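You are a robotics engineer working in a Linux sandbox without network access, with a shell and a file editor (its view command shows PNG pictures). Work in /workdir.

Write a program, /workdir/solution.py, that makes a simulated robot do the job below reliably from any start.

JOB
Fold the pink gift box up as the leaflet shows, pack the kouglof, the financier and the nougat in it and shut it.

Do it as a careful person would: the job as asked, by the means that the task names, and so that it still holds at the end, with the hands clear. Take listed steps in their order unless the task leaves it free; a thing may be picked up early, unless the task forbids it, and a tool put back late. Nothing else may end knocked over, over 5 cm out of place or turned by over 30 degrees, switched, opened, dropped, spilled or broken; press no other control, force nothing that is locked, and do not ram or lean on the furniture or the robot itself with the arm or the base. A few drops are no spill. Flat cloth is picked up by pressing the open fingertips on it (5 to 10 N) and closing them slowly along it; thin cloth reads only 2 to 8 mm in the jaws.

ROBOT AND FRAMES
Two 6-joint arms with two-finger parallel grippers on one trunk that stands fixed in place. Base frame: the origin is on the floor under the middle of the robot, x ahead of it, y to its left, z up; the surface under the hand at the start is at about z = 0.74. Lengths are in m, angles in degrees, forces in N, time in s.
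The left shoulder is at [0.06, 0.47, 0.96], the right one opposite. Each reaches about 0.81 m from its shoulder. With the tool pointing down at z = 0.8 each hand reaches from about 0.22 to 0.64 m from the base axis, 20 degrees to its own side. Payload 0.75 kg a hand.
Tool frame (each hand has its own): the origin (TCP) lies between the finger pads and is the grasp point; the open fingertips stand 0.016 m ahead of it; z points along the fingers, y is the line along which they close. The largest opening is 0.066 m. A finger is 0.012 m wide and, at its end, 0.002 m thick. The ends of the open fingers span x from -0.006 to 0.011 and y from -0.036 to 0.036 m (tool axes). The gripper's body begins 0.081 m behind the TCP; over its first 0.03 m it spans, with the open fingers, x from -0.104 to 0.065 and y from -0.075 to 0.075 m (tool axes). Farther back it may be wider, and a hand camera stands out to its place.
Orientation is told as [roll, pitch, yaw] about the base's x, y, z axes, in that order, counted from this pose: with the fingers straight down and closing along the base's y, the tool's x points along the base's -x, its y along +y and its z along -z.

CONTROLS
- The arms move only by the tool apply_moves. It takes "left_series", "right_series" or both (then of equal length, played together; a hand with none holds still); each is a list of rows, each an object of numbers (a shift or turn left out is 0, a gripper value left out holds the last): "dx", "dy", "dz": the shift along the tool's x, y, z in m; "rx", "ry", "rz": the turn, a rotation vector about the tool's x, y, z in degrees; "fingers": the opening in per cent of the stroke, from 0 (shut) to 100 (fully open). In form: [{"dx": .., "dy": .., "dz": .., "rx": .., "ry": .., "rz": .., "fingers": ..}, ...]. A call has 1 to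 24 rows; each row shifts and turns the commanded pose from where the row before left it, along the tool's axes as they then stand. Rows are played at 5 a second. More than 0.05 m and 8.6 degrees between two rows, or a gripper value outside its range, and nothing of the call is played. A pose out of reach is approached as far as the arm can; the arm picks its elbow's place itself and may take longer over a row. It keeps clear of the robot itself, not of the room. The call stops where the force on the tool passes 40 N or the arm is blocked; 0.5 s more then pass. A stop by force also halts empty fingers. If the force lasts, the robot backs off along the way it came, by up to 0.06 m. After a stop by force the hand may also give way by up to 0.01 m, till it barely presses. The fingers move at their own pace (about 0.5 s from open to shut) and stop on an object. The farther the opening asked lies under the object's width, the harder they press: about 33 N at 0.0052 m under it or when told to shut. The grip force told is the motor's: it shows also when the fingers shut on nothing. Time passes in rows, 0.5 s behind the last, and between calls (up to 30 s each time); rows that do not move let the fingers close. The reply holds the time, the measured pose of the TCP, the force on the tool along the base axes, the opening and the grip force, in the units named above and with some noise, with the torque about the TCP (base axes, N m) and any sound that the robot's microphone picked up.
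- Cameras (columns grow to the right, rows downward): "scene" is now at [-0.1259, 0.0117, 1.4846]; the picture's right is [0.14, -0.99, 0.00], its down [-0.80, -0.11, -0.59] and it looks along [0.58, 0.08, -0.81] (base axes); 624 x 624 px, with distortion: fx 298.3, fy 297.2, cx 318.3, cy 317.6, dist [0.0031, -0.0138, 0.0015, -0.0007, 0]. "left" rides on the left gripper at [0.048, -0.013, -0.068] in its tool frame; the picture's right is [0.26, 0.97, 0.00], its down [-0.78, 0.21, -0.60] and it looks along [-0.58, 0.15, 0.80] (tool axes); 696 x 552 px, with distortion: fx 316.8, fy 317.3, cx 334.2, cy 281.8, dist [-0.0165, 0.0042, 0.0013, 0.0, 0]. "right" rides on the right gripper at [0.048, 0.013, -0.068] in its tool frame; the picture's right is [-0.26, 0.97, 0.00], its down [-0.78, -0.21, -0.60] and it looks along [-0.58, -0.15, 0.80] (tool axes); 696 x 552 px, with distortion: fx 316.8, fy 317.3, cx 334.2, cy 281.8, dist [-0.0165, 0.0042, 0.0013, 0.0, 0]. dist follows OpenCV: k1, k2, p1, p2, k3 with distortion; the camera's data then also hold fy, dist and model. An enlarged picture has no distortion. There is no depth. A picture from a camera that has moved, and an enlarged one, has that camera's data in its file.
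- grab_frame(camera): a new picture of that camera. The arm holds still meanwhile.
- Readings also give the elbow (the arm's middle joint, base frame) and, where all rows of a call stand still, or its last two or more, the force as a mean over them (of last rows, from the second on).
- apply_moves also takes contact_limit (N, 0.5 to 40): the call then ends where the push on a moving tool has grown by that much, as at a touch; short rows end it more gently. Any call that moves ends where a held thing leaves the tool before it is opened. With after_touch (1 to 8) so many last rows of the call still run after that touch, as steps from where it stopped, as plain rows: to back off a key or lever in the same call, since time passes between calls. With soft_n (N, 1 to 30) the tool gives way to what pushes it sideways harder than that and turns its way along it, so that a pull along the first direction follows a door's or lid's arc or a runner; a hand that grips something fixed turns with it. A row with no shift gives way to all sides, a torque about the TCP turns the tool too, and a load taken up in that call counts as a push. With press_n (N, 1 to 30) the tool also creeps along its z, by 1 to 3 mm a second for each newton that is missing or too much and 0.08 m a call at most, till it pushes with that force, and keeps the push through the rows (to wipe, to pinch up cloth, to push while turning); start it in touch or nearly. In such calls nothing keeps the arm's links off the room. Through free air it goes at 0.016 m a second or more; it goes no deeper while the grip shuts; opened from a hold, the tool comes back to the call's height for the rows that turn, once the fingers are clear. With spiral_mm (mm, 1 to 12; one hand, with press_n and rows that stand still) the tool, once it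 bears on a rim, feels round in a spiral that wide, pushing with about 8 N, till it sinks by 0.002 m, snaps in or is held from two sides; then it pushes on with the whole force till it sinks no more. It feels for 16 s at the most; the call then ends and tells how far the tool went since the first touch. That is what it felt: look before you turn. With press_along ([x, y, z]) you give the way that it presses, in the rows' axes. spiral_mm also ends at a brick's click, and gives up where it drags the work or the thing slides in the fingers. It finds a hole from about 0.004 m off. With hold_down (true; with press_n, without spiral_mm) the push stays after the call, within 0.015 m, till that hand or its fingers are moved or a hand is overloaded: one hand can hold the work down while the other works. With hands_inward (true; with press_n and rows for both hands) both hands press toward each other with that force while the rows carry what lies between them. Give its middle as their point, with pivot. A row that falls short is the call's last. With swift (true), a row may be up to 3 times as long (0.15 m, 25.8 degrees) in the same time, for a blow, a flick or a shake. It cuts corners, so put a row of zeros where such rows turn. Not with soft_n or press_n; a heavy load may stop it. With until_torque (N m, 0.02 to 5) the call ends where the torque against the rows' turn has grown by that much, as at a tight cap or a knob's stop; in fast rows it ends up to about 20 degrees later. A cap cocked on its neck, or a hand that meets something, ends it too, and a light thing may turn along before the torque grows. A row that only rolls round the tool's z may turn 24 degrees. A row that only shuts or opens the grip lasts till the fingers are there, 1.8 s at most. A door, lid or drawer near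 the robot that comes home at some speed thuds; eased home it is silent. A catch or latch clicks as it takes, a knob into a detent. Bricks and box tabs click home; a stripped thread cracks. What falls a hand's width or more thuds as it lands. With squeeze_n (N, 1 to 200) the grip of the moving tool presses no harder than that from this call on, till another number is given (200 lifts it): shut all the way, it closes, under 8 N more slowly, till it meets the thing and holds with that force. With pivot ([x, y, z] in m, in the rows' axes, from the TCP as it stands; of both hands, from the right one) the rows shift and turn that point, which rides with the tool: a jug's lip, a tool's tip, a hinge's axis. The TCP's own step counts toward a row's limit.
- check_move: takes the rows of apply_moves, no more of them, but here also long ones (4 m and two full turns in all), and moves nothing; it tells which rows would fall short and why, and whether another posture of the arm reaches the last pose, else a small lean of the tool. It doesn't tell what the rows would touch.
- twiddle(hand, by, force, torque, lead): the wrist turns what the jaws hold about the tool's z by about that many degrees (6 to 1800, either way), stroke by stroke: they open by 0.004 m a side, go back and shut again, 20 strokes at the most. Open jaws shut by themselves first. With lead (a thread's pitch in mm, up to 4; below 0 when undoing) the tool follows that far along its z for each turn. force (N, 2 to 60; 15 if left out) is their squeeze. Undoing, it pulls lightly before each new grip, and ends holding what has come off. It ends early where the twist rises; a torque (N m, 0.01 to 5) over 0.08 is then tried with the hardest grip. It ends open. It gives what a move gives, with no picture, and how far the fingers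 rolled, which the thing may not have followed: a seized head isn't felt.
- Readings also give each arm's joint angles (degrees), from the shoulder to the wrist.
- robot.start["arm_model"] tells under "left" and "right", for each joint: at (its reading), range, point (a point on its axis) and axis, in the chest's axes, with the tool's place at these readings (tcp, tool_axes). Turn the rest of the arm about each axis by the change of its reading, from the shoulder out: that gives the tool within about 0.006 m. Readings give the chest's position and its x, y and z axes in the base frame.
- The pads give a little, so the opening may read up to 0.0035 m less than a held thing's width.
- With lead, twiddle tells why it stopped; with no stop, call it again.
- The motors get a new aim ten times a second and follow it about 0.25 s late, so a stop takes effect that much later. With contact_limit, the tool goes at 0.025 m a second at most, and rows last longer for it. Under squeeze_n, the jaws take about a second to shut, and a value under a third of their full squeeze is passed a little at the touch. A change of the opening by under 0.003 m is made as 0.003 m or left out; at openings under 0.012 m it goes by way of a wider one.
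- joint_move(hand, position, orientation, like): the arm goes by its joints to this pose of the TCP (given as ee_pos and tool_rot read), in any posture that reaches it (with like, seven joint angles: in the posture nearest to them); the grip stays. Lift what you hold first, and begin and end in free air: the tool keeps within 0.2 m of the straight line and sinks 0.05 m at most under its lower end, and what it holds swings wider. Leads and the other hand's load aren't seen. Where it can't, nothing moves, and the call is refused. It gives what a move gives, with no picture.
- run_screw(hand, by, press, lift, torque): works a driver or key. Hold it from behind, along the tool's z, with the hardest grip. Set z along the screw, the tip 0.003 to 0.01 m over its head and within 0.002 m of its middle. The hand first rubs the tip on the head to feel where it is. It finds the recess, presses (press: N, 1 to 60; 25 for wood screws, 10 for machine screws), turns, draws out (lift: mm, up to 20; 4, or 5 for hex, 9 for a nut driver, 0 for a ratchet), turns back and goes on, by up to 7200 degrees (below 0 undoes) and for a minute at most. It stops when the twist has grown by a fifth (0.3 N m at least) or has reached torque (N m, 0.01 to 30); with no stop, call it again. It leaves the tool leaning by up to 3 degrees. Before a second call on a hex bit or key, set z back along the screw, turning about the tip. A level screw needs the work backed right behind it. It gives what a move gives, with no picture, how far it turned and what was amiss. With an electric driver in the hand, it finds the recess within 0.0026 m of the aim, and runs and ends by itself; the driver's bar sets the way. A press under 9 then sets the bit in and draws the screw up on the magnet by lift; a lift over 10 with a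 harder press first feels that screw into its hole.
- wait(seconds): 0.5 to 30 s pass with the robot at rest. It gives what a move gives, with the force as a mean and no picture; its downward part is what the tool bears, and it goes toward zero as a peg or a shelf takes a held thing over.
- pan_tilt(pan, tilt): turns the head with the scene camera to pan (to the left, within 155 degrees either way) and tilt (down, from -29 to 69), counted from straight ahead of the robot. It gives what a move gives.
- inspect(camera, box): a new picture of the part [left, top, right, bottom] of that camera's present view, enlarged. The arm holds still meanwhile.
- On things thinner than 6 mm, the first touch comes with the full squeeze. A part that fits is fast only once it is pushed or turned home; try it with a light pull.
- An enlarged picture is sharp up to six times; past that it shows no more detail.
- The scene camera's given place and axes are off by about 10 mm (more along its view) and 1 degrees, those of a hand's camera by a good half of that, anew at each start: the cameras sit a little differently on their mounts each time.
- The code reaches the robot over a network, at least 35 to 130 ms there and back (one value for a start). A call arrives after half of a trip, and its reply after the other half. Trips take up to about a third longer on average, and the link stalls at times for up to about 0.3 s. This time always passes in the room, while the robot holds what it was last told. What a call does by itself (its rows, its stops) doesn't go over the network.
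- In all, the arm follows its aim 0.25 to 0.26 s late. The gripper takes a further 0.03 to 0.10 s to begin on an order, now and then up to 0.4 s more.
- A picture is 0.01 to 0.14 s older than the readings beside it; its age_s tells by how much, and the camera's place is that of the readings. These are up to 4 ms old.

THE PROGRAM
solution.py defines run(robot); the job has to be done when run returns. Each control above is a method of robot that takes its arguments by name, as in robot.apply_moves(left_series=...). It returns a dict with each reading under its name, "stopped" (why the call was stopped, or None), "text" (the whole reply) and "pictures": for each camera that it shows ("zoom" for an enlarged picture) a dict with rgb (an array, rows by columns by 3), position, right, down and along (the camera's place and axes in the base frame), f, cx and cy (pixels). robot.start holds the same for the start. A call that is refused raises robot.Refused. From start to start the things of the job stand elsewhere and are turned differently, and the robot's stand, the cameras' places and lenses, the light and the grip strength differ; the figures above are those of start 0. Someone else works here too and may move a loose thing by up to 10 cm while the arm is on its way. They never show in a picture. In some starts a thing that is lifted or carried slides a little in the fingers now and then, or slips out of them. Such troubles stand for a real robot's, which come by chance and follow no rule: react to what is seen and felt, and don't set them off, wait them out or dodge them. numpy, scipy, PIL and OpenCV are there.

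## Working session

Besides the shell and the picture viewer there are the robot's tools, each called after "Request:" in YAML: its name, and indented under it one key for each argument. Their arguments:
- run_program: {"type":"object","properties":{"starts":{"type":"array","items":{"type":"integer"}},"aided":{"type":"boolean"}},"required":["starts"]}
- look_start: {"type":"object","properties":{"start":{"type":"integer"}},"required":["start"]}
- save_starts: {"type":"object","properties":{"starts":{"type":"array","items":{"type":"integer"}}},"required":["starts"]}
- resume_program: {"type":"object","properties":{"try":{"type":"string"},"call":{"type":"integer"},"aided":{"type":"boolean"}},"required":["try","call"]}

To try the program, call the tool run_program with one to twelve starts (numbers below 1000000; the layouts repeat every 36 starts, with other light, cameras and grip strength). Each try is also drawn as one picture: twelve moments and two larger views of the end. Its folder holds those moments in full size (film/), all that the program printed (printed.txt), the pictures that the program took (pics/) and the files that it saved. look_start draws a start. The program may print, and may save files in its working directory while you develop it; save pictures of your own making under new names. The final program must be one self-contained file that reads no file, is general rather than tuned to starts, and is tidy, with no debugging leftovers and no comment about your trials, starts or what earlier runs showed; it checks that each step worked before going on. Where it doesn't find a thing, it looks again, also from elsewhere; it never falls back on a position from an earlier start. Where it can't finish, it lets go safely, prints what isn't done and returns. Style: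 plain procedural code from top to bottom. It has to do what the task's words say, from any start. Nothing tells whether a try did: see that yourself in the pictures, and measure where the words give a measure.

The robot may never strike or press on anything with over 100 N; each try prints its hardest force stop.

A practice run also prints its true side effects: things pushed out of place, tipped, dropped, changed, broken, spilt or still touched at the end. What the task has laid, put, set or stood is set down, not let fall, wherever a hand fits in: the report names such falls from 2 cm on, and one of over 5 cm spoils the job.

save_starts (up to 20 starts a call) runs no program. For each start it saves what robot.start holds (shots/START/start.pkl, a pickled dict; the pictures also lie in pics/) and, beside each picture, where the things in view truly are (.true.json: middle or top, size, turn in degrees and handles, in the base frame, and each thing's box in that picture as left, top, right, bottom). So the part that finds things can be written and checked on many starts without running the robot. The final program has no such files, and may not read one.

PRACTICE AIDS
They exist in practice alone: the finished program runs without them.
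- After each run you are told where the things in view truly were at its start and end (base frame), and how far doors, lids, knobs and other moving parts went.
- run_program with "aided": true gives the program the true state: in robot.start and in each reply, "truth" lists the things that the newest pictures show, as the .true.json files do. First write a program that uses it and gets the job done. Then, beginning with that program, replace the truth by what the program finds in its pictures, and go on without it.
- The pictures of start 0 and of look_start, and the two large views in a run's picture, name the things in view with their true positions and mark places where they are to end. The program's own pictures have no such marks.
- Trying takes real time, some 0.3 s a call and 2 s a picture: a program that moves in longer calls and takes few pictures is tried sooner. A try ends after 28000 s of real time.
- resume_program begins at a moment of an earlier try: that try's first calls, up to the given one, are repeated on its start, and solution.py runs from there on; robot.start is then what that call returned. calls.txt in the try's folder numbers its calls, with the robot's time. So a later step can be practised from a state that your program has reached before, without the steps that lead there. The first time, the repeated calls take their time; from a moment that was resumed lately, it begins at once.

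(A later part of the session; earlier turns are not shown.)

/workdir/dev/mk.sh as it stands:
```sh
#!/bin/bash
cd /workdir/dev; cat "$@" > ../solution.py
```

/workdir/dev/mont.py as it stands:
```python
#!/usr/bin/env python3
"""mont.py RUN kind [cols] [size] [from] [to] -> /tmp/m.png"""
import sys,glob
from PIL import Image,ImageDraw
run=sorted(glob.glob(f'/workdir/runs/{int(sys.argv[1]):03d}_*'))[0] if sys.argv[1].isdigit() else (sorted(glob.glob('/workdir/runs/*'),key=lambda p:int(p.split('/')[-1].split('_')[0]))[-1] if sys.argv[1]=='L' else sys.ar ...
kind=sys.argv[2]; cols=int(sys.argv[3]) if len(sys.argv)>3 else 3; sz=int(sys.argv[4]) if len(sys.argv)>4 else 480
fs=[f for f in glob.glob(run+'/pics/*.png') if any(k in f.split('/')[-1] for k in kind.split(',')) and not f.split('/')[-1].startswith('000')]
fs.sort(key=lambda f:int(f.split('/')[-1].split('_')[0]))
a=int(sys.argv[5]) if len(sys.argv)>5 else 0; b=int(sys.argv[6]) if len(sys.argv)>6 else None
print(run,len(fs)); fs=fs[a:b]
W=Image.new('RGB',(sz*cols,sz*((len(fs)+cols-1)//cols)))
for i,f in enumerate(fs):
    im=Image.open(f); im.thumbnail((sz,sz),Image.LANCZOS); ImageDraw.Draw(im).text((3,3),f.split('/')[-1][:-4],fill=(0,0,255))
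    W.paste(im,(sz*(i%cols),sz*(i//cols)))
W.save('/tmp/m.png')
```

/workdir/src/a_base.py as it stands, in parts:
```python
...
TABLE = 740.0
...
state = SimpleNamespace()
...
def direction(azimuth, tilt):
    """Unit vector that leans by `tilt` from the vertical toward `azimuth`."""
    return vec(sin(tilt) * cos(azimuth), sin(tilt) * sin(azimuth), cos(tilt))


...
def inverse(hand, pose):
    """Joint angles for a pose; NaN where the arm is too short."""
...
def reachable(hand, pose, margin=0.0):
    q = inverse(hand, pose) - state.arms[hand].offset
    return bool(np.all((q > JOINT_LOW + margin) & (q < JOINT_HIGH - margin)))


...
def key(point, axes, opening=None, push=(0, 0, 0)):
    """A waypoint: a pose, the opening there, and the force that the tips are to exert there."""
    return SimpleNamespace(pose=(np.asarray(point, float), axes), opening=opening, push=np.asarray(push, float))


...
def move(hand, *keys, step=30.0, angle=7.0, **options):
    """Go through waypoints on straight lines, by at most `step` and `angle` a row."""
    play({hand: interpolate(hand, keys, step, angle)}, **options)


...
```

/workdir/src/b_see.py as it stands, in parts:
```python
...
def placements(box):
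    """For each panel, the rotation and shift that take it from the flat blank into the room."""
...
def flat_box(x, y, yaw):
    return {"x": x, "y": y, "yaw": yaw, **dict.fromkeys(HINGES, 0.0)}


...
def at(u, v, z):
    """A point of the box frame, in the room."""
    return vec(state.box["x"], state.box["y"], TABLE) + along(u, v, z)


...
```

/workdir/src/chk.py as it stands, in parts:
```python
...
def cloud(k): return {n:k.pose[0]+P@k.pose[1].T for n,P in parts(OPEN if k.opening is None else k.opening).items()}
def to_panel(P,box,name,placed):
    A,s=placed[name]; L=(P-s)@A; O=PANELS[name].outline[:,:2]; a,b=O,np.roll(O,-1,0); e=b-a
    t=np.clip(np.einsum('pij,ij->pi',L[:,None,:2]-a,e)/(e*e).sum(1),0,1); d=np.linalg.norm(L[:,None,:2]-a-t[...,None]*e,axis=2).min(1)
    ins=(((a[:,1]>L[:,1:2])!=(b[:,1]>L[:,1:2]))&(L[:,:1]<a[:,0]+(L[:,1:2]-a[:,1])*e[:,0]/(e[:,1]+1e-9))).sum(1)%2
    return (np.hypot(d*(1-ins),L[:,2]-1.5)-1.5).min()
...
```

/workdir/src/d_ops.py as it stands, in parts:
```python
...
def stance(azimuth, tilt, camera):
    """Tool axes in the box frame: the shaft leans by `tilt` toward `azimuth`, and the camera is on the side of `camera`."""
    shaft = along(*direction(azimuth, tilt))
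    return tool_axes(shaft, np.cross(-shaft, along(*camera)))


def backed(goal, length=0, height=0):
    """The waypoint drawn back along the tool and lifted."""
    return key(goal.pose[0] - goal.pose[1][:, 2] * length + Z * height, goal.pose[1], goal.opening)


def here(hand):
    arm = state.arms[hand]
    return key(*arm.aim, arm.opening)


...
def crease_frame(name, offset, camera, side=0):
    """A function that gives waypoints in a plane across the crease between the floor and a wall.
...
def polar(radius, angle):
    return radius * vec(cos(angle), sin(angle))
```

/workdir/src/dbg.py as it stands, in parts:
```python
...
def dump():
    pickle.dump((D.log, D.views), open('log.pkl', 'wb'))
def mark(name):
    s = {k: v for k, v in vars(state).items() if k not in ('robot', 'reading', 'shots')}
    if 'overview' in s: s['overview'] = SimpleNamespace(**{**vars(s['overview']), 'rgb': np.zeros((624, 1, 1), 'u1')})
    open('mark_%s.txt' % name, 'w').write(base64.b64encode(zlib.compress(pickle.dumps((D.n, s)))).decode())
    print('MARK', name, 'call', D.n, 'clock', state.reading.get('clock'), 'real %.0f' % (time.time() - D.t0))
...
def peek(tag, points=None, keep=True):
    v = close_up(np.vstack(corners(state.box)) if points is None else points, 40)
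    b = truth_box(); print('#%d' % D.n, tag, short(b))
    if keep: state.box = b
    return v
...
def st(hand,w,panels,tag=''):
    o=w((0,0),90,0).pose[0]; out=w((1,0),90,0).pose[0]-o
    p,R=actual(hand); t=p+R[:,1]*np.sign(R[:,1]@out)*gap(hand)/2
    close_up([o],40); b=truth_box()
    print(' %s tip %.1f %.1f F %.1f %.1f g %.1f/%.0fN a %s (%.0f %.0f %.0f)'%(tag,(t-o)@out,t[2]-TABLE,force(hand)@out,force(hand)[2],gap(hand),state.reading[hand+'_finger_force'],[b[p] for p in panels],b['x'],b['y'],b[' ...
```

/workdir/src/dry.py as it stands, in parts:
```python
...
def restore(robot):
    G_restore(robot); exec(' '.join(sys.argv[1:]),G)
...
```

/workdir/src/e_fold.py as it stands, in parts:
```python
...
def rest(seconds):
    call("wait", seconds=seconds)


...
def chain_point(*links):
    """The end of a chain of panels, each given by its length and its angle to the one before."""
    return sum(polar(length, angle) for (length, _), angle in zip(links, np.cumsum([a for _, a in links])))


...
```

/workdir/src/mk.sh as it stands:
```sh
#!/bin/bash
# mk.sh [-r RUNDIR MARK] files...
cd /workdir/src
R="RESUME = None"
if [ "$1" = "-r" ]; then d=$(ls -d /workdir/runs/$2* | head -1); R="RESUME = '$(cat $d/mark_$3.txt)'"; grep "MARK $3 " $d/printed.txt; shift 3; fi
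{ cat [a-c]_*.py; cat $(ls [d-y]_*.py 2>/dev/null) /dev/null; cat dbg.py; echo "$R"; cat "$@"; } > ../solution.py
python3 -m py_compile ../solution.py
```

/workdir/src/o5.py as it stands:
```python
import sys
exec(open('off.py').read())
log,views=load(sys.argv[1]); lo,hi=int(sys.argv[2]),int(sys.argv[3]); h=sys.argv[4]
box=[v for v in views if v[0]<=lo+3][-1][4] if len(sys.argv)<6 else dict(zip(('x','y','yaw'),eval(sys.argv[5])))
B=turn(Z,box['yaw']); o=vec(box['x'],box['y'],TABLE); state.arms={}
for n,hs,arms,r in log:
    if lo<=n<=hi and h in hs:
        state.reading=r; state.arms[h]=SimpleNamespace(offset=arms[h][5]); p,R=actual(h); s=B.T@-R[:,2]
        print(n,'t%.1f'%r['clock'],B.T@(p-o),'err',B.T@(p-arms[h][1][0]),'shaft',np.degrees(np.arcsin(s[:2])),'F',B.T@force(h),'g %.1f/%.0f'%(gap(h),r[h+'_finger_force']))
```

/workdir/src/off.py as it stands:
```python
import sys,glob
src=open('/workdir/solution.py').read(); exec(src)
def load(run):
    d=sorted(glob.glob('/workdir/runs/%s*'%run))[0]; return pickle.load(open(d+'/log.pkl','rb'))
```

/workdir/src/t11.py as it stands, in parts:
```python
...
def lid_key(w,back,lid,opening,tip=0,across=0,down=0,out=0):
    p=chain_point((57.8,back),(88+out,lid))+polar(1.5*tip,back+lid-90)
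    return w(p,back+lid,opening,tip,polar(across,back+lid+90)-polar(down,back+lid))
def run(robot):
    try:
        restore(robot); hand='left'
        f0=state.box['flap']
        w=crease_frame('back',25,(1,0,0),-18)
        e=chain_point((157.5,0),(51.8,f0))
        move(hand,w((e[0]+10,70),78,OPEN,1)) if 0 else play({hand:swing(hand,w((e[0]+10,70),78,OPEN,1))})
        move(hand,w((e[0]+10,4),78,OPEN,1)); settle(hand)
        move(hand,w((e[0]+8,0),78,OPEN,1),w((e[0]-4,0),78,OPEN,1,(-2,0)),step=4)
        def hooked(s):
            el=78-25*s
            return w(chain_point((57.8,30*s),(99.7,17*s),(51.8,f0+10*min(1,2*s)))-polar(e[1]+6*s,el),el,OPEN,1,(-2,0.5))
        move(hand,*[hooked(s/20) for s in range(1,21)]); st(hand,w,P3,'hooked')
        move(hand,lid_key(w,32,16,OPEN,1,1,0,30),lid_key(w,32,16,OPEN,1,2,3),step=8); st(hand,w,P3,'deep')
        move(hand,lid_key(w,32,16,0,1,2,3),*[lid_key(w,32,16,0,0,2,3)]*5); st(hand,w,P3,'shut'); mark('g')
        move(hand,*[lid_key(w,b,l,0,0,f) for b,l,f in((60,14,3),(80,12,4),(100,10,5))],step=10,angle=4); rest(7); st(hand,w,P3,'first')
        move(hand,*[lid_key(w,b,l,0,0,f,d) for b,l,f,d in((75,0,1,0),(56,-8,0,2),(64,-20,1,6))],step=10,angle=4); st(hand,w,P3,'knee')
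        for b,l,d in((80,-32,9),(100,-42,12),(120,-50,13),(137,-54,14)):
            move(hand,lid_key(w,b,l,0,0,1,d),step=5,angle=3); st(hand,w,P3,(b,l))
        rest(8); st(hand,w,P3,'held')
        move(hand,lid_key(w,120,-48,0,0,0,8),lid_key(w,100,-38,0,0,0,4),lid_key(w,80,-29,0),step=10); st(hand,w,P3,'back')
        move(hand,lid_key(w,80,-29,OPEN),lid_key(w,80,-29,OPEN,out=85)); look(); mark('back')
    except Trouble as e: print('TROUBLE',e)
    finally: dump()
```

```bash
cd /workdir/src; sed -i "s/w=crease_frame('back',25,(1,0,0),-18)/w=crease_frame('back',0,(-1,0,0),0)/; s/(88+out,lid)/(97+out,lid)/" t11.py; ./mk.sh -r 041 s t11.py; python3 dry.py
```

```text
MARK s call 113 clock 173.3 real 162
```

Request:
resume_program:
  try: "041_start8"
  call: 113
  aided: true

```text
start 8: the program ran to its end; ended at 226 s after 28 calls; force stops 0; side effects: wj parcel is still touched; picture: runs/043_start8/film.png
truly, at the start (base frame, m): pink gift box middle [0.377, 0.146, 0.741], turned -91.0 degrees; kouglof middle [0.586, -0.151, 0.755], turned 110.0 degrees; pink gift box inside top [0.381, 0.146, 0.743], turned -91.0 degrees; financier middle [0.51, -0.178, 0.753], turned 110.0 degrees; nougat middle [0.435, -0.205, 0.754], turned 110.0 degrees; pink gift box front wall middle [0.297, 0.148, 0.741], turned to 0.0 degrees (shut 90.0, open 0.0); pink gift box right front ear middle [0.295, 0.021, 0.741], turned to -0.0 degrees (shut 90.0, open 0.0); pink gift box back wall middle [0.458, 0.145, 0.741], turned to -0.0 degrees (shut 90.0, open 0.0); pink gift box left front ear middle [0.3, 0.275, 0.741], turned to -0.0 degrees (shut 90.0, open 0.0); pink gift box right outer wall middle [0.374, 0.009, 0.741], turned to -0.0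 degrees (shut 90.0, open 0.0); pink gift box right inner wall middle [0.373, -0.055, 0.741], turned to 0.0 degrees (shut 90.0, open 0.0); pink gift box left outer wall middle [0.38, 0.284, 0.741], turned to -0.0 degrees (shut 90.0, open 0.0); pink gift box right wall top middle [0.374, -0.023, 0.741], turned to -0.0 degrees (shut 90.0, open 0.0); pink gift box right back ear middle [0.454, 0.018, 0.741], turned to 0.0 degrees (shut 90.0, open 0.0); pink gift box left wall top middle [0.38, 0.316, 0.741], turned to -0.0 degrees (shut 90.0, open 0.0); pink gift box left back ear middle [0.458, 0.272, 0.741], turned to 0.0 degrees (shut 90.0, open 0.0)
truly, at the end (base frame, m): pink gift box middle [0.315, 0.193, 0.741], turned -63.0 degrees; kouglof middle [0.586, -0.151, 0.755], turned 110.0 degrees; pink gift box inside top [0.319, 0.195, 0.743], turned -63.0 degrees; financier middle [0.51, -0.178, 0.753], turned 110.0 degrees; nougat middle [0.435, -0.205, 0.754], turned 110.0 degrees; pink gift box right outer wall middle [0.377, 0.07, 0.742], turned to 0.0 degrees (shut 90.0, open 0.0); pink gift box right front ear middle [0.301, 0.044, 0.742], turned to 0.0 degrees (shut 90.0, open 0.0); pink gift box right wall top middle [0.391, 0.041, 0.742], turned to 0.4 degrees (shut 90.0, open 0.0); pink gift box tuck flap middle [0.436, 0.254, 0.897], turned to -16.1 degrees (shut 90.0, open 0.0); pink gift box right back ear middle [0.437, 0.112, 0.76], turned to 0.0 degrees (shut 90.0, open 0.0); pink gift box right inner wall middle [0.405, 0.013, 0.742], turned to -0.0 degrees (shut 90.0, open 0.0); pink gift box front wall middle [0.243, 0.157, 0.742], turned to 0.1 degrees (shut 90.0, open 0.0); pink gift box back wall middle [0.381, 0.226, 0.761], turned to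 41.4 degrees (shut 90.0, open 0.0); pink gift box lid middle [0.412, 0.242, 0.828], turned to 32.7 degrees (shut 90.0, open 0.0); pink gift box right lid wing middle [0.465, 0.136, 0.828], turned to 0.0 degrees (shut 90.0, open 0.0); pink gift box left lid wing middle [0.359, 0.347, 0.828], turned to 0.0 degrees (shut 90.0, open 0.0)
truly, parts that move: pink gift box front wall turns from 90 (shut) to 0 (open) degrees: 0 at the start, 0 to 0.1 on the way, 0.1 at the end; pink gift box right front ear turns from 90 (shut) to 0 (open) degrees: -0 at the start, -0 to -0 on the way, 0 at the end; pink gift box back wall turns from 90 (shut) to 0 (open) degrees: -0 at the start, -0 to 98.6 on the way, 41.4 at the end; pink gift box left front ear turns from 90 (shut) to 0 (open) degrees: -0 at the start, -0 to -0 on the way, -0 at the end; pink gift box right outer wall turns from 90 (shut) to 0 (open) degrees: -0 at the start, -0 to -0 on the way, 0 at the end; pink gift box right inner wall turns from 90 (shut) to 0 (open) degrees: 0 at the start, 0 to 0 on the way, -0 at the end; pink gift box left outer wall turns from 90 (shut) to 0 (open) degrees: -0 at the start, -0 to -0 on the way, -0 at the end; pink gift box right wall top turns from 90 (shut) to 0 (open) degrees: -0 at the start, -0 to 0.4 on the way, 0.4 at the end
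 hooked tip 118.9 131.1 F 7.9 1.7 g 65.9/0N a [31.6, 16.2, 35.1] (316 193 -64)
 deep tip 119.8 99.2 F 8.8 0.3 g 65.9/0N a [30.3, 13.5, 24.4] (316 193 -64)
 shut tip 117.8 103.4 F -1.5 -0.4 g 2.0/26N a [33.1, 11.6, 5.0] (316 193 -64)
MARK g call 122 clock 186.5 real 24
 first tip -43.2 153.5 F -0.3 4.4 g 2.0/25N a [98.6, 10.2, 2.9] (315 193 -63)
 knee tip 101.7 120.0 F 2.4 6.1 g 2.0/26N a [48.5, 0.6, -2.7] (315 193 -63)
 (80, -32) tip 83.9 133.2 F 10.7 9.4 g 2.0/26N a [56.5, 0.6, -7.0] (315 193 -63)
 (100, -42) tip 50.9 149.6 F 9.7 17.0 g 2.0/26N a [68.0, 3.6, -11.6] (315 193 -63)
 (120, -50) tip 11.2 155.8 F 5.5 23.9 g 2.0/25N a [70.3, 23.5, -21.5] (315 193 -63)
 (137, -54) tip -31.4 133.7 F 1.8 7.3 g 2.2/26N a [60.8, 64.5, -38.8] (315 193 -63)
 held tip -31.8 133.6 F 1.9 5.0 g 2.2/26N a [61.0, 64.6, -39.7] (315 193 -63)
 back tip 76.3 131.6 F -3.2 0.4 g 2.0/26N a [38.2, 32.7, -19.1] (315 193 -63)
#141 seen (264 212 -52.2) q -0.04 10 | true (315 193 -63.0) back 41, lid 33, flap -16
MARK back call 141 clock 226.1 real 113
```

```bash
cd /workdir/src; cat > t12.py <<'E'
def run(robot):
    try:
        restore(robot)
        for k in range(4):
            peek('t%.0f'%state.reading['clock'],keep=False); rest(3 if k==0 else 30)
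        peek('end')
    except Trouble as e: print('TROUBLE',e)
    finally: dump()
E
./mk.sh -r 032 front t12.py
```

```text
MARK front call 138 clock 198.3 real 141
```

Request:
resume_program:
  try: "032_start8"
  call: 138
  aided: true

```text
start 8: the program ran to its end; ended at 294 s after 9 calls; force stops 0; side effects: wj parcel is still touched; picture: runs/044_start8/film.png
truly, at the start (base frame, m): pink gift box middle [0.377, 0.146, 0.741], turned -91.0 degrees; kouglof middle [0.586, -0.151, 0.755], turned 110.0 degrees; pink gift box inside top [0.381, 0.146, 0.743], turned -91.0 degrees; financier middle [0.51, -0.178, 0.753], turned 110.0 degrees; nougat middle [0.435, -0.205, 0.754], turned 110.0 degrees; pink gift box front wall middle [0.297, 0.148, 0.741], turned to 0.0 degrees (shut 90.0, open 0.0); pink gift box right front ear middle [0.295, 0.021, 0.741], turned to -0.0 degrees (shut 90.0, open 0.0); pink gift box back wall middle [0.458, 0.145, 0.741], turned to -0.0 degrees (shut 90.0, open 0.0); pink gift box left front ear middle [0.3, 0.275, 0.741], turned to -0.0 degrees (shut 90.0, open 0.0); pink gift box right outer wall middle [0.374, 0.009, 0.741], turned to -0.0 degrees (shut 90.0, open 0.0); pink gift box right inner wall middle [0.373, -0.055, 0.741], turned to 0.0 degrees (shut 90.0, open 0.0); pink gift box left outer wall middle [0.38, 0.284, 0.741], turned to -0.0 degrees (shut 90.0, open 0.0); pink gift box right wall top middle [0.374, -0.023, 0.741], turned to -0.0 degrees (shut 90.0, open 0.0); pink gift box right back ear middle [0.454, 0.018, 0.741], turned to 0.0 degrees (shut 90.0, open 0.0); pink gift box left wall top middle [0.38, 0.316, 0.741], turned to -0.0 degrees (shut 90.0, open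 0.0); pink gift box left back ear middle [0.458, 0.272, 0.741], turned to 0.0 degrees (shut 90.0, open 0.0)
truly, at the end (base frame, m): pink gift box middle [0.402, 0.13, 0.741], turned -92.0 degrees; pink gift box inside top [0.406, 0.13, 0.743], turned -92.0 degrees; financier middle [0.51, -0.178, 0.753], turned 110.0 degrees; nougat middle [0.435, -0.205, 0.754], turned 110.0 degrees; pink gift box back wall middle [0.482, 0.127, 0.742], turned to 0.1 degrees (shut 90.0, open 0.0); pink gift box front wall middle [0.35, 0.133, 0.77], turned to 89.1 degrees (shut 90.0, open 0.0); pink gift box right back ear middle [0.475, 0.0, 0.742], turned to 0.0 degrees (shut 90.0, open 0.0); pink gift box right outer wall middle [0.396, -0.007, 0.742], turned to 0.0 degrees (shut 90.0, open 0.0); pink gift box right front ear middle [0.337, 0.007, 0.769], turned to -19.5 degrees (shut 90.0, open 0.0); pink gift box right wall top middle [0.394, -0.039, 0.742], turned to -0.0 degrees (shut 90.0, open 0.0); pink gift box lid middle [0.561, 0.124, 0.742], turned to -0.0 degrees (shut 90.0, open 0.0); pink gift box right lid wing middle [0.556, 0.006, 0.742], turned to 0.0 degrees (shut 90.0, open 0.0); pink gift box right inner wall middle [0.393, -0.071, 0.742], turned to -0.0 degrees (shut 90.0, open 0.0); pink gift box left front ear middle [0.348, 0.259, 0.769], turned to -19.5 degrees (shut 90.0, open 0.0); pink gift box left back ear middle [0.486, 0.254, 0.742], turned to 0.0 degrees (shut 90.0, open 0.0); pink gift box left outer wall middle [0.407, 0.268, 0.742], turned to 0.1 degrees (shut 90.0, open 0.0)
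truly, parts that move: pink gift box front wall turns from 90 (shut) to 0 (open) degrees: 0 at the start, 0 to 149.3 on the way, 89.1 at the end; pink gift box right front ear turns from 90 (shut) to 0 (open) degrees: -0 at the start, -38.3 to -0 on the way, -19.5 at the end; pink gift box back wall turns from 90 (shut) to 0 (open) degrees: -0 at the start, -0 to 0.8 on the way, 0.1 at the end; pink gift box left front ear turns from 90 (shut) to 0 (open) degrees: -0 at the start, -38.3 to -0 on the way, -19.5 at the end; pink gift box right outer wall turns from 90 (shut) to 0 (open) degrees: -0 at the start, -0 to 0.1 on the way, 0 at the end; pink gift box right inner wall turns from 90 (shut) to 0 (open) degrees: 0 at the start, 0 to 0 on the way, -0 at the end; pink gift box left outer wall turns from 90 (shut) to 0 (open) degrees: -0 at the start, -0 to 0.2 on the way, 0.1 at the end; pink gift box right wall top turns from 90 (shut) to 0 (open) degrees: -0 at the start, -0 to -0 on the way, -0 at the end
#139 t198 (401 130 -92.0) front 89, lfe -20, rfe -20
#141 t202 (401 130 -92.0) front 89, lfe -20, rfe -20
#143 t233 (401 130 -92.0) front 89, lfe -20, rfe -20
#145 t264 (402 130 -92.0) front 89, lfe -20, rfe -20
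#147 end (402 130 -92.0) front 89, lfe -20, rfe -20
```

```bash
cd /workdir/src; cat > /tmp/h1.py <<'E'
exec(open('/workdir/src/chk.py').read()); exec(open('/workdir/src/d_ops.py').read())
state.box=flat_box(325,195,-64); box={**state.box,'back':145}
res=[]
for (u,v),az,tilt,cam in itertools.product(((85,-20),(98,-30),(100,-40)),(-45,-30,-15,0),(40,46,52),(0,45,90,135,180,225,270,315)):
    ax=stance(az,tilt,direction(cam,90)); k=key(at(u,v,3)+Z*6.25*abs(ax[2,0]),ax,0)
    if not reachable('right',k.pose,4): continue
    C=cloud(k); pl=placements(box)
    c=min(to_panel(P,box,n,pl) for P in C.values() for n in('lid','right wing','flap','back','right back ear'))
    t=min(P[:,2].min()-TABLE for n,P in C.items() if n not in('tips','fing'))
    res.append((round(min(c,t)),round(c),round(t),u,v,az,tilt,cam,inverse('right',k.pose).round()))
for r in sorted(res,key=lambda r:-r[0])[:12]: print(*r)
E
python3 /tmp/h1.py
```

```text
1 2 1 100 -40 -45 52 180 [ 61.  49.  93. 148.  15. -34.]
0 0 13 98 -30 -15 46 45 [  53.   55.   74.   66.   36. -167.]
0 1 0 100 -40 -45 52 0 [ 62.  49.  92. 150.  15. 145.]
0 0 4 100 -40 -45 52 225 [ 61.  49.  92. 148.  15. -65.]
0 0 0 100 -40 -45 52 270 [ 61.  49.  92. 147.  15. -96.]
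0 0 0 100 -40 -30 52 90 [ 56.  51.  89. 107.  24. 123.]
0 0 15 100 -40 -15 46 135 [ 53.  53.  78.  69.  35. 118.]
-1 -1 14 85 -20 -45 40 0 [ 62.  52.  76.  25.  13. -83.]
-1 -1 29 85 -20 -45 40 45 [  62.   52.   76.   26.   13. -122.]
-1 -1 28 85 -20 -45 40 90 [  62.   52.   77.   27.   13. -160.]
-1 -1 23 85 -20 -45 40 135 [ 62.  52.  77.  27.  13. 146.]
-1 -1 28 85 -20 -45 40 180 [62. 52. 77. 28. 13. 93.]
```

```bash
cd /workdir/src; cat > t11.py <<'E'
P3=['back','lid','flap','right wing']
def lid_key(w,back,lid,opening,tip=0,across=0,down=0,out=0):
    p=chain_point((57.8,back),(97+out,lid))+polar(1.5*tip,back+lid-90)
    return w(p,back+lid,opening,tip,polar(across,back+lid+90)-polar(down,back+lid))
def run(robot):
    try:
        restore(robot); hand='left'
        w=crease_frame('back',0,(-1,0,0),0)
        move(hand,*[lid_key(w,b,l,0,0,f) for b,l,f in((60,14,3),(80,12,4),(100,10,5))],step=12,angle=5); rest(4); st(hand,w,P3,'first')
        move(hand,lid_key(w,75,5,0,0,1),lid_key(w,50,4,0),step=20); move(hand,lid_key(w,50,4,50),lid_key(w,50,4,50,out=75)); st(hand,w,P3,'free'); mark('b')
        def behind(r,a,el,f): return w(polar(r,a)+polar(3.5,a-90),el,45,-1,polar(f,a+90))
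        move(hand,w(polar(235,46),58,45,-1),behind(190,46,58,0)); st(hand,w,P3,'under')
        move(hand,behind(175,65,58,1),behind(150,85,58,2),behind(100,92,58,3),step=20); st(hand,w,P3,'upright')
        move(hand,behind(50,95,58,5),step=10); st(hand,w,P3,'knee')
        for a in (110,125,135,143):
            move(hand,behind(50,a,58+(a-95)*0.55,5+(a-95)*0.12),step=4); st(hand,w,P3,a)
        rest(8); st(hand,w,P3,'held')
        move(hand,behind(50,120,65,3),behind(50,95,58,0),behind(55,75,55,0),step=10); move(hand,backed(here(hand),130)); st(hand,w,P3,'off'); peek('end'); mark('back')
    except Trouble as e: print('TROUBLE',e)
    finally: dump()
E
./mk.sh -r 043 g t11.py; python3 dry.py
```

```text
MARK g call 122 clock 186.5 real 24

run:890 l: joint 2 [ 12.  66.  14.  23. 124. -43.] [535. 297. 899.];
```

```bash
cd /workdir/src; sed -i 's/w(polar(235,46),58,45,-1),behind(190,46,58,0)/w(polar(232,46),64,45,-1),behind(190,46,63,0)/; s/lid_key(w,50,4,50,out=75))/backed(w(polar(228,52),62,50)))/' t11.py; ./mk.sh -r 043 g t11.py; python3 dry.py
```

```text
MARK g call 122 clock 186.5 real 24
```

Request:
resume_program:
  try: "043_start8"
  call: 122
  aided: true

```text
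start 8: the program ran to its end; ended at 224 s after 26 calls; force stops 0; side effects: wj parcel is still touched; picture: runs/045_start8/film.png
truly, at the start (base frame, m): pink gift box middle [0.377, 0.146, 0.741], turned -91.0 degrees; kouglof middle [0.586, -0.151, 0.755], turned 110.0 degrees; pink gift box inside top [0.381, 0.146, 0.743], turned -91.0 degrees; financier middle [0.51, -0.178, 0.753], turned 110.0 degrees; nougat middle [0.435, -0.205, 0.754], turned 110.0 degrees; pink gift box front wall middle [0.297, 0.148, 0.741], turned to 0.0 degrees (shut 90.0, open 0.0); pink gift box right front ear middle [0.295, 0.021, 0.741], turned to -0.0 degrees (shut 90.0, open 0.0); pink gift box back wall middle [0.458, 0.145, 0.741], turned to -0.0 degrees (shut 90.0, open 0.0); pink gift box left front ear middle [0.3, 0.275, 0.741], turned to -0.0 degrees (shut 90.0, open 0.0); pink gift box right outer wall middle [0.374, 0.009, 0.741], turned to -0.0 degrees (shut 90.0, open 0.0); pink gift box right inner wall middle [0.373, -0.055, 0.741], turned to 0.0 degrees (shut 90.0, open 0.0); pink gift box left outer wall middle [0.38, 0.284, 0.741], turned to -0.0 degrees (shut 90.0, open 0.0); pink gift box right wall top middle [0.374, -0.023, 0.741], turned to -0.0 degrees (shut 90.0, open 0.0); pink gift box right back ear middle [0.454, 0.018, 0.741], turned to 0.0 degrees (shut 90.0, open 0.0); pink gift box left wall top middle [0.38, 0.316, 0.741], turned to -0.0 degrees (shut 90.0, open 0.0); pink gift box left back ear middle [0.458, 0.272, 0.741], turned to 0.0 degrees (shut 90.0, open 0.0)
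truly, at the end (base frame, m): pink gift box middle [0.315, 0.193, 0.741], turned -63.0 degrees; kouglof middle [0.586, -0.151, 0.755], turned 110.0 degrees; pink gift box inside top [0.319, 0.195, 0.743], turned -63.0 degrees; financier middle [0.51, -0.178, 0.753], turned 110.0 degrees; nougat middle [0.435, -0.205, 0.754], turned 110.0 degrees; pink gift box right outer wall middle [0.377, 0.07, 0.742], turned to 0.0 degrees (shut 90.0, open 0.0); pink gift box right front ear middle [0.302, 0.044, 0.742], turned to 0.0 degrees (shut 90.0, open 0.0); pink gift box tuck flap middle [0.408, 0.24, 0.916], turned to 15.8 degrees (shut 90.0, open 0.0); pink gift box right wall top middle [0.391, 0.041, 0.742], turned to 0.4 degrees (shut 90.0, open 0.0); pink gift box right back ear middle [0.426, 0.106, 0.768], turned to 0.0 degrees (shut 90.0, open 0.0); pink gift box lid middle [0.392, 0.232, 0.844], turned to -0.8 degrees (shut 90.0, open 0.0); pink gift box right inner wall middle [0.406, 0.013, 0.742], turned to -0.0 degrees (shut 90.0, open 0.0); pink gift box front wall middle [0.243, 0.157, 0.742], turned to 0.1 degrees (shut 90.0, open 0.0); pink gift box back wall middle [0.369, 0.221, 0.769], turned to 71.5 degrees (shut 90.0, open 0.0); pink gift box right lid wing middle [0.446, 0.127, 0.844], turned to -1.3 degrees (shut 90.0, open 0.0); pink gift box left lid wing middle [0.339, 0.338, 0.844], turned to 0.0 degrees (shut 90.0, open 0.0)
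truly, parts that move: pink gift box front wall turns from 90 (shut) to 0 (open) degrees: 0 at the start, 0 to 0.1 on the way, 0.1 at the end; pink gift box right front ear turns from 90 (shut) to 0 (open) degrees: -0 at the start, -0 to -0 on the way, 0 at the end; pink gift box back wall turns from 90 (shut) to 0 (open) degrees: -0 at the start, -0 to 133 on the way, 71.5 at the end; pink gift box left front ear turns from 90 (shut) to 0 (open) degrees: -0 at the start, -0 to -0 on the way, -0 at the end; pink gift box right outer wall turns from 90 (shut) to 0 (open) degrees: -0 at the start, -0 to -0 on the way, 0 at the end; pink gift box right inner wall turns from 90 (shut) to 0 (open) degrees: 0 at the start, 0 to 0 on the way, -0 at the end; pink gift box left outer wall turns from 90 (shut) to 0 (open) degrees: -0 at the start, -0 to -0 on the way, -0 at the end; pink gift box right wall top turns from 90 (shut) to 0 (open) degrees: -0 at the start, -0 to 0.4 on the way, 0.4 at the end
 first tip -44.2 153.4 F 1.8 4.4 g 2.0/26N a [99.0, 10.1, 2.4, 0.0] (314 193 -63)
 free tip 162.8 165.2 F -4.2 -0.9 g 50.0/0N a [48.9, 1.4, 11.2, 0.0] (315 193 -63)
MARK b call 128 clock 199.6 real 48
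 under tip 174.6 108.0 F 4.4 -0.4 g 44.0/0N a [48.9, 1.4, 11.2, 0.0] (315 193 -63)
 upright tip 35.3 78.8 F 1.9 1.5 g 43.8/0N a [78.0, 30.3, 14.2, 0.0] (315 193 -63)
 knee tip 31.2 33.7 F 1.1 12.4 g 44.9/2N a [98.6, 22.5, 23.1, 0.0] (315 193 -63)
 110 tip 21.5 36.9 F 3.7 8.0 g 44.2/0N a [109.5, 11.9, 14.2, -3.4] (315 193 -63)
 125 tip 9.5 36.5 F 3.8 7.6 g 44.0/0N a [125.5, -13.2, 14.2, -8.3] (315 193 -63)
 135 tip 4.6 35.7 F 4.0 9.7 g 44.0/0N a [133.0, -24.4, 14.2, -9.6] (315 193 -63)
 143 tip 10.8 40.3 F 8.4 16.1 g 43.7/0N a [128.7, -16.2, 15.8, -11.7] (315 193 -63)
 held tip 10.8 40.6 F 8.3 16.5 g 43.5/0N a [128.4, -15.5, 15.8, -11.7] (315 193 -63)
 off tip 129.8 131.8 F -4.4 0.1 g 44.0/0N a [71.5, -0.8, 15.8, -1.3] (315 193 -63)
#148 end (315 193 -63.0) back 72, flap 16
MARK back call 148 clock 223.6 real 96
```

```bash
cd /workdir/src; python3 ../dev/mont.py L zoom 3 420 3 9; python3 o5.py 45 132 146 left 315,193,-63
```

```text
/workdir/runs/045_start8 13Traceback (most recent call last):
  File "/workdir/src/o5.py", line 3, in <module>
    log,views=load(sys.argv[1]); lo,hi=int(sys.argv[2]),int(sys.argv[3]); h=sys.argv[4]
              ~~~~^^^^^^^^^^^^^
  File "<string>", line 4, in load
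IndexError: list index out of range
```

View /workdir/runs/045_start8/film.png

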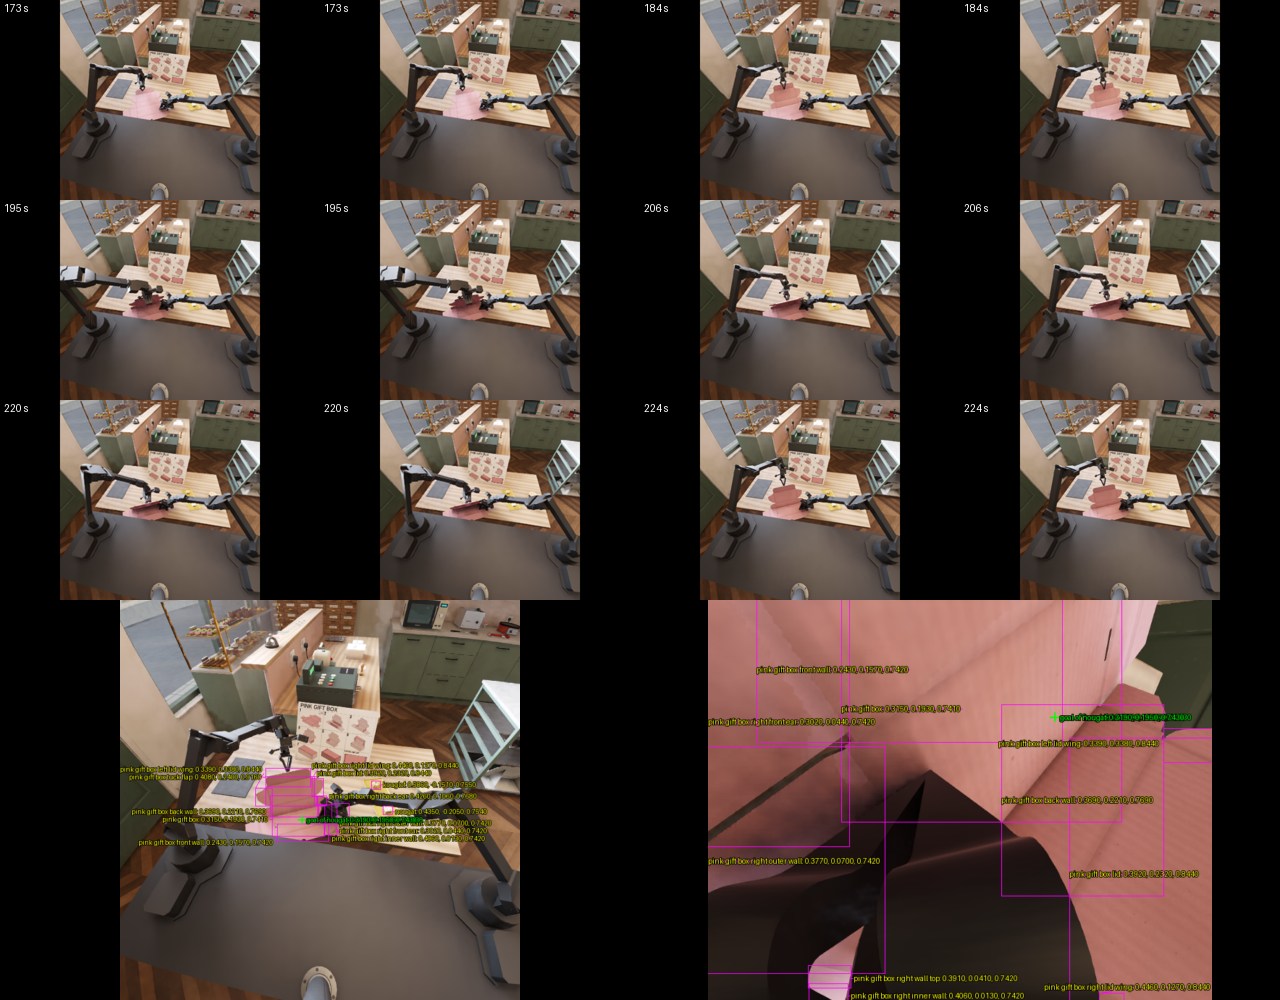

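View /tmp/m.png

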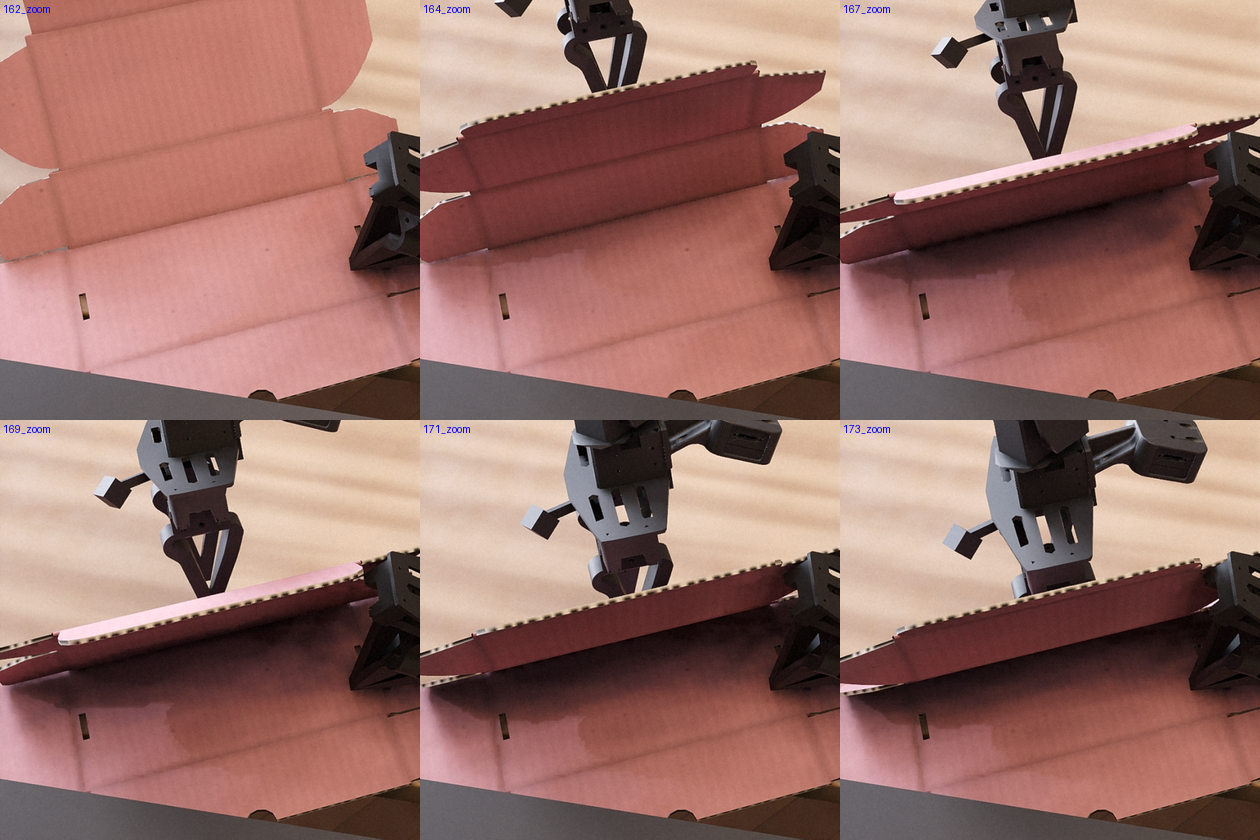

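```bash
cd /workdir/src; cat off.py; python3 - <<'E'
from PIL import Image
import glob
fs=[sorted(glob.glob('/workdir/runs/045_start8/pics/*zoom*.png'))[-1],sorted(glob.glob('/workdir/runs/044_start8/pics/*zoom*.png'))[-1]]
W=Image.new('RGB',(1248,624))
for i,f in enumerate(fs): W.paste(Image.open(f),(624*i,0))
W.save('/tmp/m2.png'); print(fs)
E
```

```text
import sys,glob
src=open('/workdir/solution.py').read(); exec(src)
def load(run):
    d=sorted(glob.glob('/workdir/runs/%s*'%run))[0]; return pickle.load(open(d+'/log.pkl','rb'))
['/workdir/runs/045_start8/pics/182_zoom.png', '/workdir/runs/044_start8/pics/181_zoom.png']
```

View /tmp/m2.png

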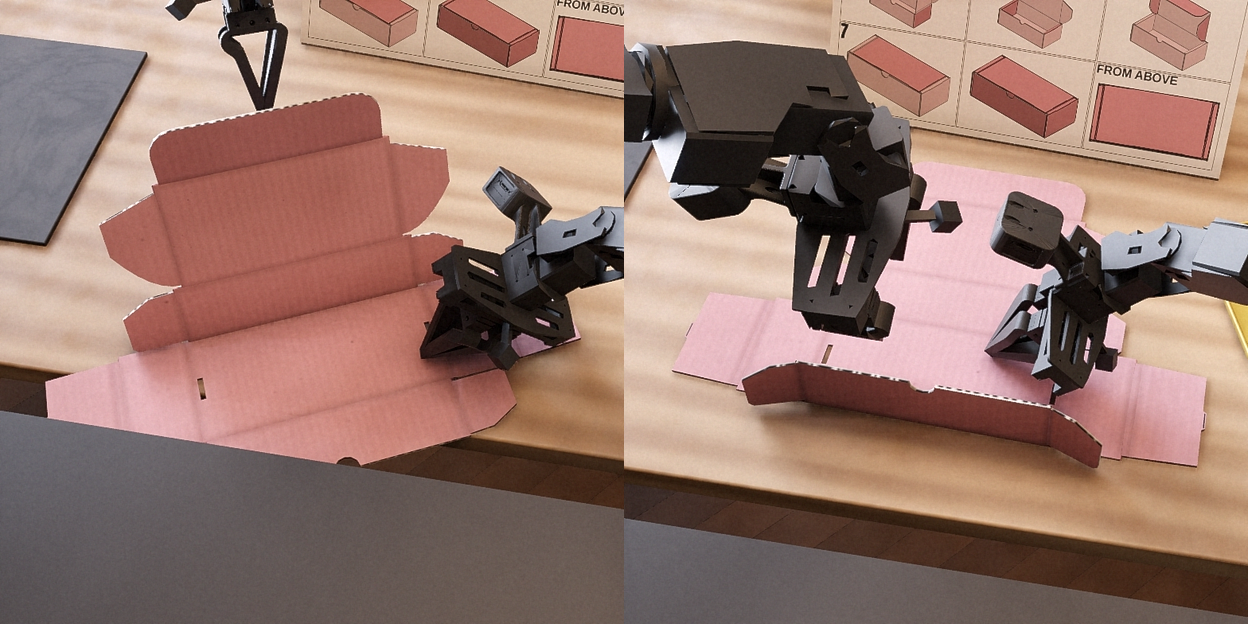

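```bash
cd /workdir/src; cat t9.py t8.py t5.py | cut -c1-220; cat ../runs/040_start8/printed.txt | cut -c1-200 | head -30
```

```text
def edge(w):
    b=truth_box(); A,s=placements({**b,'x':0,'y':0,'yaw':0})['flap']; p=s+A@vec(0,260.8,1.5); return vec(p[1]-51.5,p[2]-TABLE-1.5)
def run(robot):
    try:
        restore(robot); hand='left'
        w=crease_frame('back',20,(-1,0,0),25); R=209.3
        arrive(hand, w((R + 9, 4), 83, OPEN, 1))
        move(hand, w((R + 9, -1.5), 83, OPEN, 1, (0, -1)), w((R, -1.5), 83, OPEN, 1, (-5, -1)), step=3)
        P=lambda a:w(polar(R-a/8, a) + polar(1.5, a - 90), 83, OPEN, 1, polar(-5, a))
        move(hand,*[P(a) for a in (0,.5,1.2,2.5,4,6,8,10,12,14,16)]); st(hand,w,['back','lid','flap'],16)
        for a in(24,31):
            move(hand,*[P(x) for x in range(a-6,a+1,2)]); st(hand,w,['back','lid','flap'],a)
        rest(5); st(hand,w,['back','lid','flap'],a)
        move(hand,*[P(x) for x in range(29,10,-3)],w(polar(R+12,8),83,OPEN,1)); look(); mark('p')
        e=vec(205,30) if DRY else edge(w); print(e); a0=math.degrees(math.atan2(e[1],e[0]))
        if e[1]<12: return
        low=max(3,e[1]-24)
        move(hand,w((e[0]+10,low),78,OPEN,1),w((e[0]-(e[1]-low)*.2,low),78,OPEN,1),step=6)
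        def path(a):
            el=np.interp(a,(a0,35,60,100),(78,60,60,90)); depth=np.interp(a,(a0,40),(e[1]-low,25))
            tip=polar(R-3,a)-polar(depth,max(el,a))
            return w(tip+polar(1.5,a-90),el,OPEN,1,polar(2.5,max(a,50)+90))
        for lo,hi in((a0,30),(30,45),(45,60),(60,90),(90,120),(120,138)):
            move('left',*[path(a) for a in np.arange(lo+3,hi+1,3)],step=15); st(hand,w,['back','lid','flap'],hi)
            if not DRY and truth_box()['back']<hi/4: return
        rest(8)
        move('left',*[path(a) for a in np.arange(138,60,-6)]); let_go('left'); look(); mark('back')
    except Trouble as e: print('TROUBLE',e)
    finally: dump()
def run(robot):
    try:
        restore(robot); look()
        press('right',at(159,20,CARD),stance(0,40,(0,-1,0)),15); tell('right')
        press('left',at(-80,20,CARD),stance(200,15,(0,-1,0)),15); tell('left')
        drag(HANDS,312,200,-85); let_go('left'); move('right',backed(here('right'),0,10)); press('right',at(159,20,CARD),stance(0,40,(0,-1,0)),25,0,0); look(); tell('right'); mark('h')
        w=crease_frame('back',20,(-1,0,0),25)
        pry('left',w,209.3,25); look(); mark('p')
        a0=10 if DRY else state.box['back']
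        if a0<3: return
        path=hook('left',w,209.3,a0,60,3); look(); tell('left')
        for lo,hi in((60,90),(90,120),(120,138)):
            move('left',*[path(a) for a in np.arange(lo,hi+1,3)],step=15); look(); tell('left')
        rest(8)
        move('left',*[path(a) for a in np.arange(138,60,-6)]); let_go('left'); look(); mark('back')
    except Trouble as e: print('TROUBLE',e)
    finally: dump()
def st(hand,w,panels,tag=''):
    o=w((0,0),90,0).pose[0]; out=w((1,0),90,0).pose[0]-o
    p,R=actual(hand); t=p+R[:,1]*np.sign(R[:,1]@out)*gap(hand)/2
    close_up([o],40); b=truth_box()
    print(' %s tip %.1f %.1f F %.1f %.1f g %.1f/%.0fN a %s (%.0f %.0f %.0f)'%(tag,(t-o)@out,t[2]-TABLE,force(hand)@out,force(hand)[2],gap(hand),state.reading[hand+'_finger_force'],[b[p] for p in panels],b['x'],b['y'],b['
def share(hand,w):
    a,b=w((0,0),90,0).pose[0],w((1,0),90,0).pose[0]
    return np.array(state.reading[hand+'_moment'])@np.cross(b-a,Z)*1000/33
def scoop(hand,w,hinge,width,panels,lean=45,squeeze=12,down=18,clear=5):
    o=hinge+width+clear-OPEN; e=86
    arrive(hand,w((o+OPEN,6),e,OPEN,1)); m0=share(hand,w)
    move(hand,w((o+OPEN,-1.5),e,OPEN,1,(0,5-down)),step=3)
    while e<91:
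        m=share(hand,w)-m0; print('     e %.1f m %.1f Fz %.1f z %.1f'%(e,m,force(hand)[2],actual(hand)[0][2]-TABLE))
        if m<-0.4*force(hand)[2]: break
        e+=0.5; move(hand,w((o+OPEN,-1.5),e,OPEN,1,(0,5-down)))
    real=width+hinge-o
    move(hand,*[w((o,1.5),e,real-12,-1,(0,3-down),real)]*4,step=2,squeeze_n=squeeze); st(hand,w,panels,'squeezed')
    for a in np.arange(96,90+lean+1,4):
        try: move(hand,w((o,2),a,real-14,-1,(0,3-down),real-2),angle=3)
        except Trouble as t: print(t)
        st(hand,w,panels,a)
        if a in(104,112,120): 
            photograph(hand); r=state.reading; print('      el %.1f'%np.degrees(np.arccos(-actual(hand)[1][:,2]@(w((1,0),90,0).pose[0]-w((0,0),90,0).pose[0]))))
        if truth_box()[panels[0]]<a-100: break
    g=gap(hand)
    move(hand,w((o,2),90+lean,g,-1,(0,0),g),w((o,9),90+lean,OPEN,-1,(0,0),g),squeeze_n=200)
    move(hand,w((o,50),90+lean,OPEN,-1),w((o,70),90,OPEN,-1)); st(hand,w,panels,'off')
def run(robot):
    try:
        restore(robot)
        hand='left'; w=crease_frame('front',-25,(1,0,0)); e=78; width=57.3
        scoop(hand,w,0,57.3,['front'],42,14,20); look(); mark('s1'); a0=state.box['front']
    except Trouble as e: print('TROUBLE',e)
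    finally: dump()
#45 seen (384 149 -90.6) q 0.91 297 | true (377 146 -91.0) 
#60 seen (334 197 -68.5) q 0.66 136 | true (327 195 -69.0) 
     l tip [-74.5  34.6   3.4] err [-6.9 -5.8  0.3] F [-6.4 -4.2 15.7] gap 0.0 20.1N
     r tip [154.3  -0.2   3.4] err [ 2.4 -1.7 -0.6] F [-2.6  3.2 20.3] gap 0.0 20.3N
#62 seen (325 196 -64.0) q 0.64 123 | true (318 194 -64.0) 
     l tip [-78.5  25.8   3.4] err [-4.7 -8.7  0.3] F [-3.1 -4.7 10.1] gap 0.0 20.4N
     r tip [154.8  -0.2   3.5] err [-0.2  0.  -0.6] F [-4.4  5.8 17.3] gap 0.0 20.6N
#67 seen (325 195 -64.2) q 0.73 163 | true (318 193 -65.0) 
#71 seen (325 195 -64.3) q 0.66 134 | true (318 193 -65.0) 
     r tip [ 87.9 -21.2   2.2] err [ 3.  -1.4 -1.7] F [ 3.4 -2.2 23.8] gap 0.0 20.8N
MARK h call 71 clock 122.5 real 62
     e 86.0 m 17.3 Fz 20.0 z 2.9
     e 86.5 m 12.8 Fz 12.4 z 2.6
     e 87.0 m 12.3 Fz 12.9 z 2.2
     e 87.5 m 9.8 Fz 13.1 z 1.9
     e 88.0 m -16.6 Fz 13.8 z 2.0
#94 seen (323 195 -63.5) q 0.68 158 | true (316 193 -64.0) flap 6
MARK s call 94 clock 155.1 real 124
```

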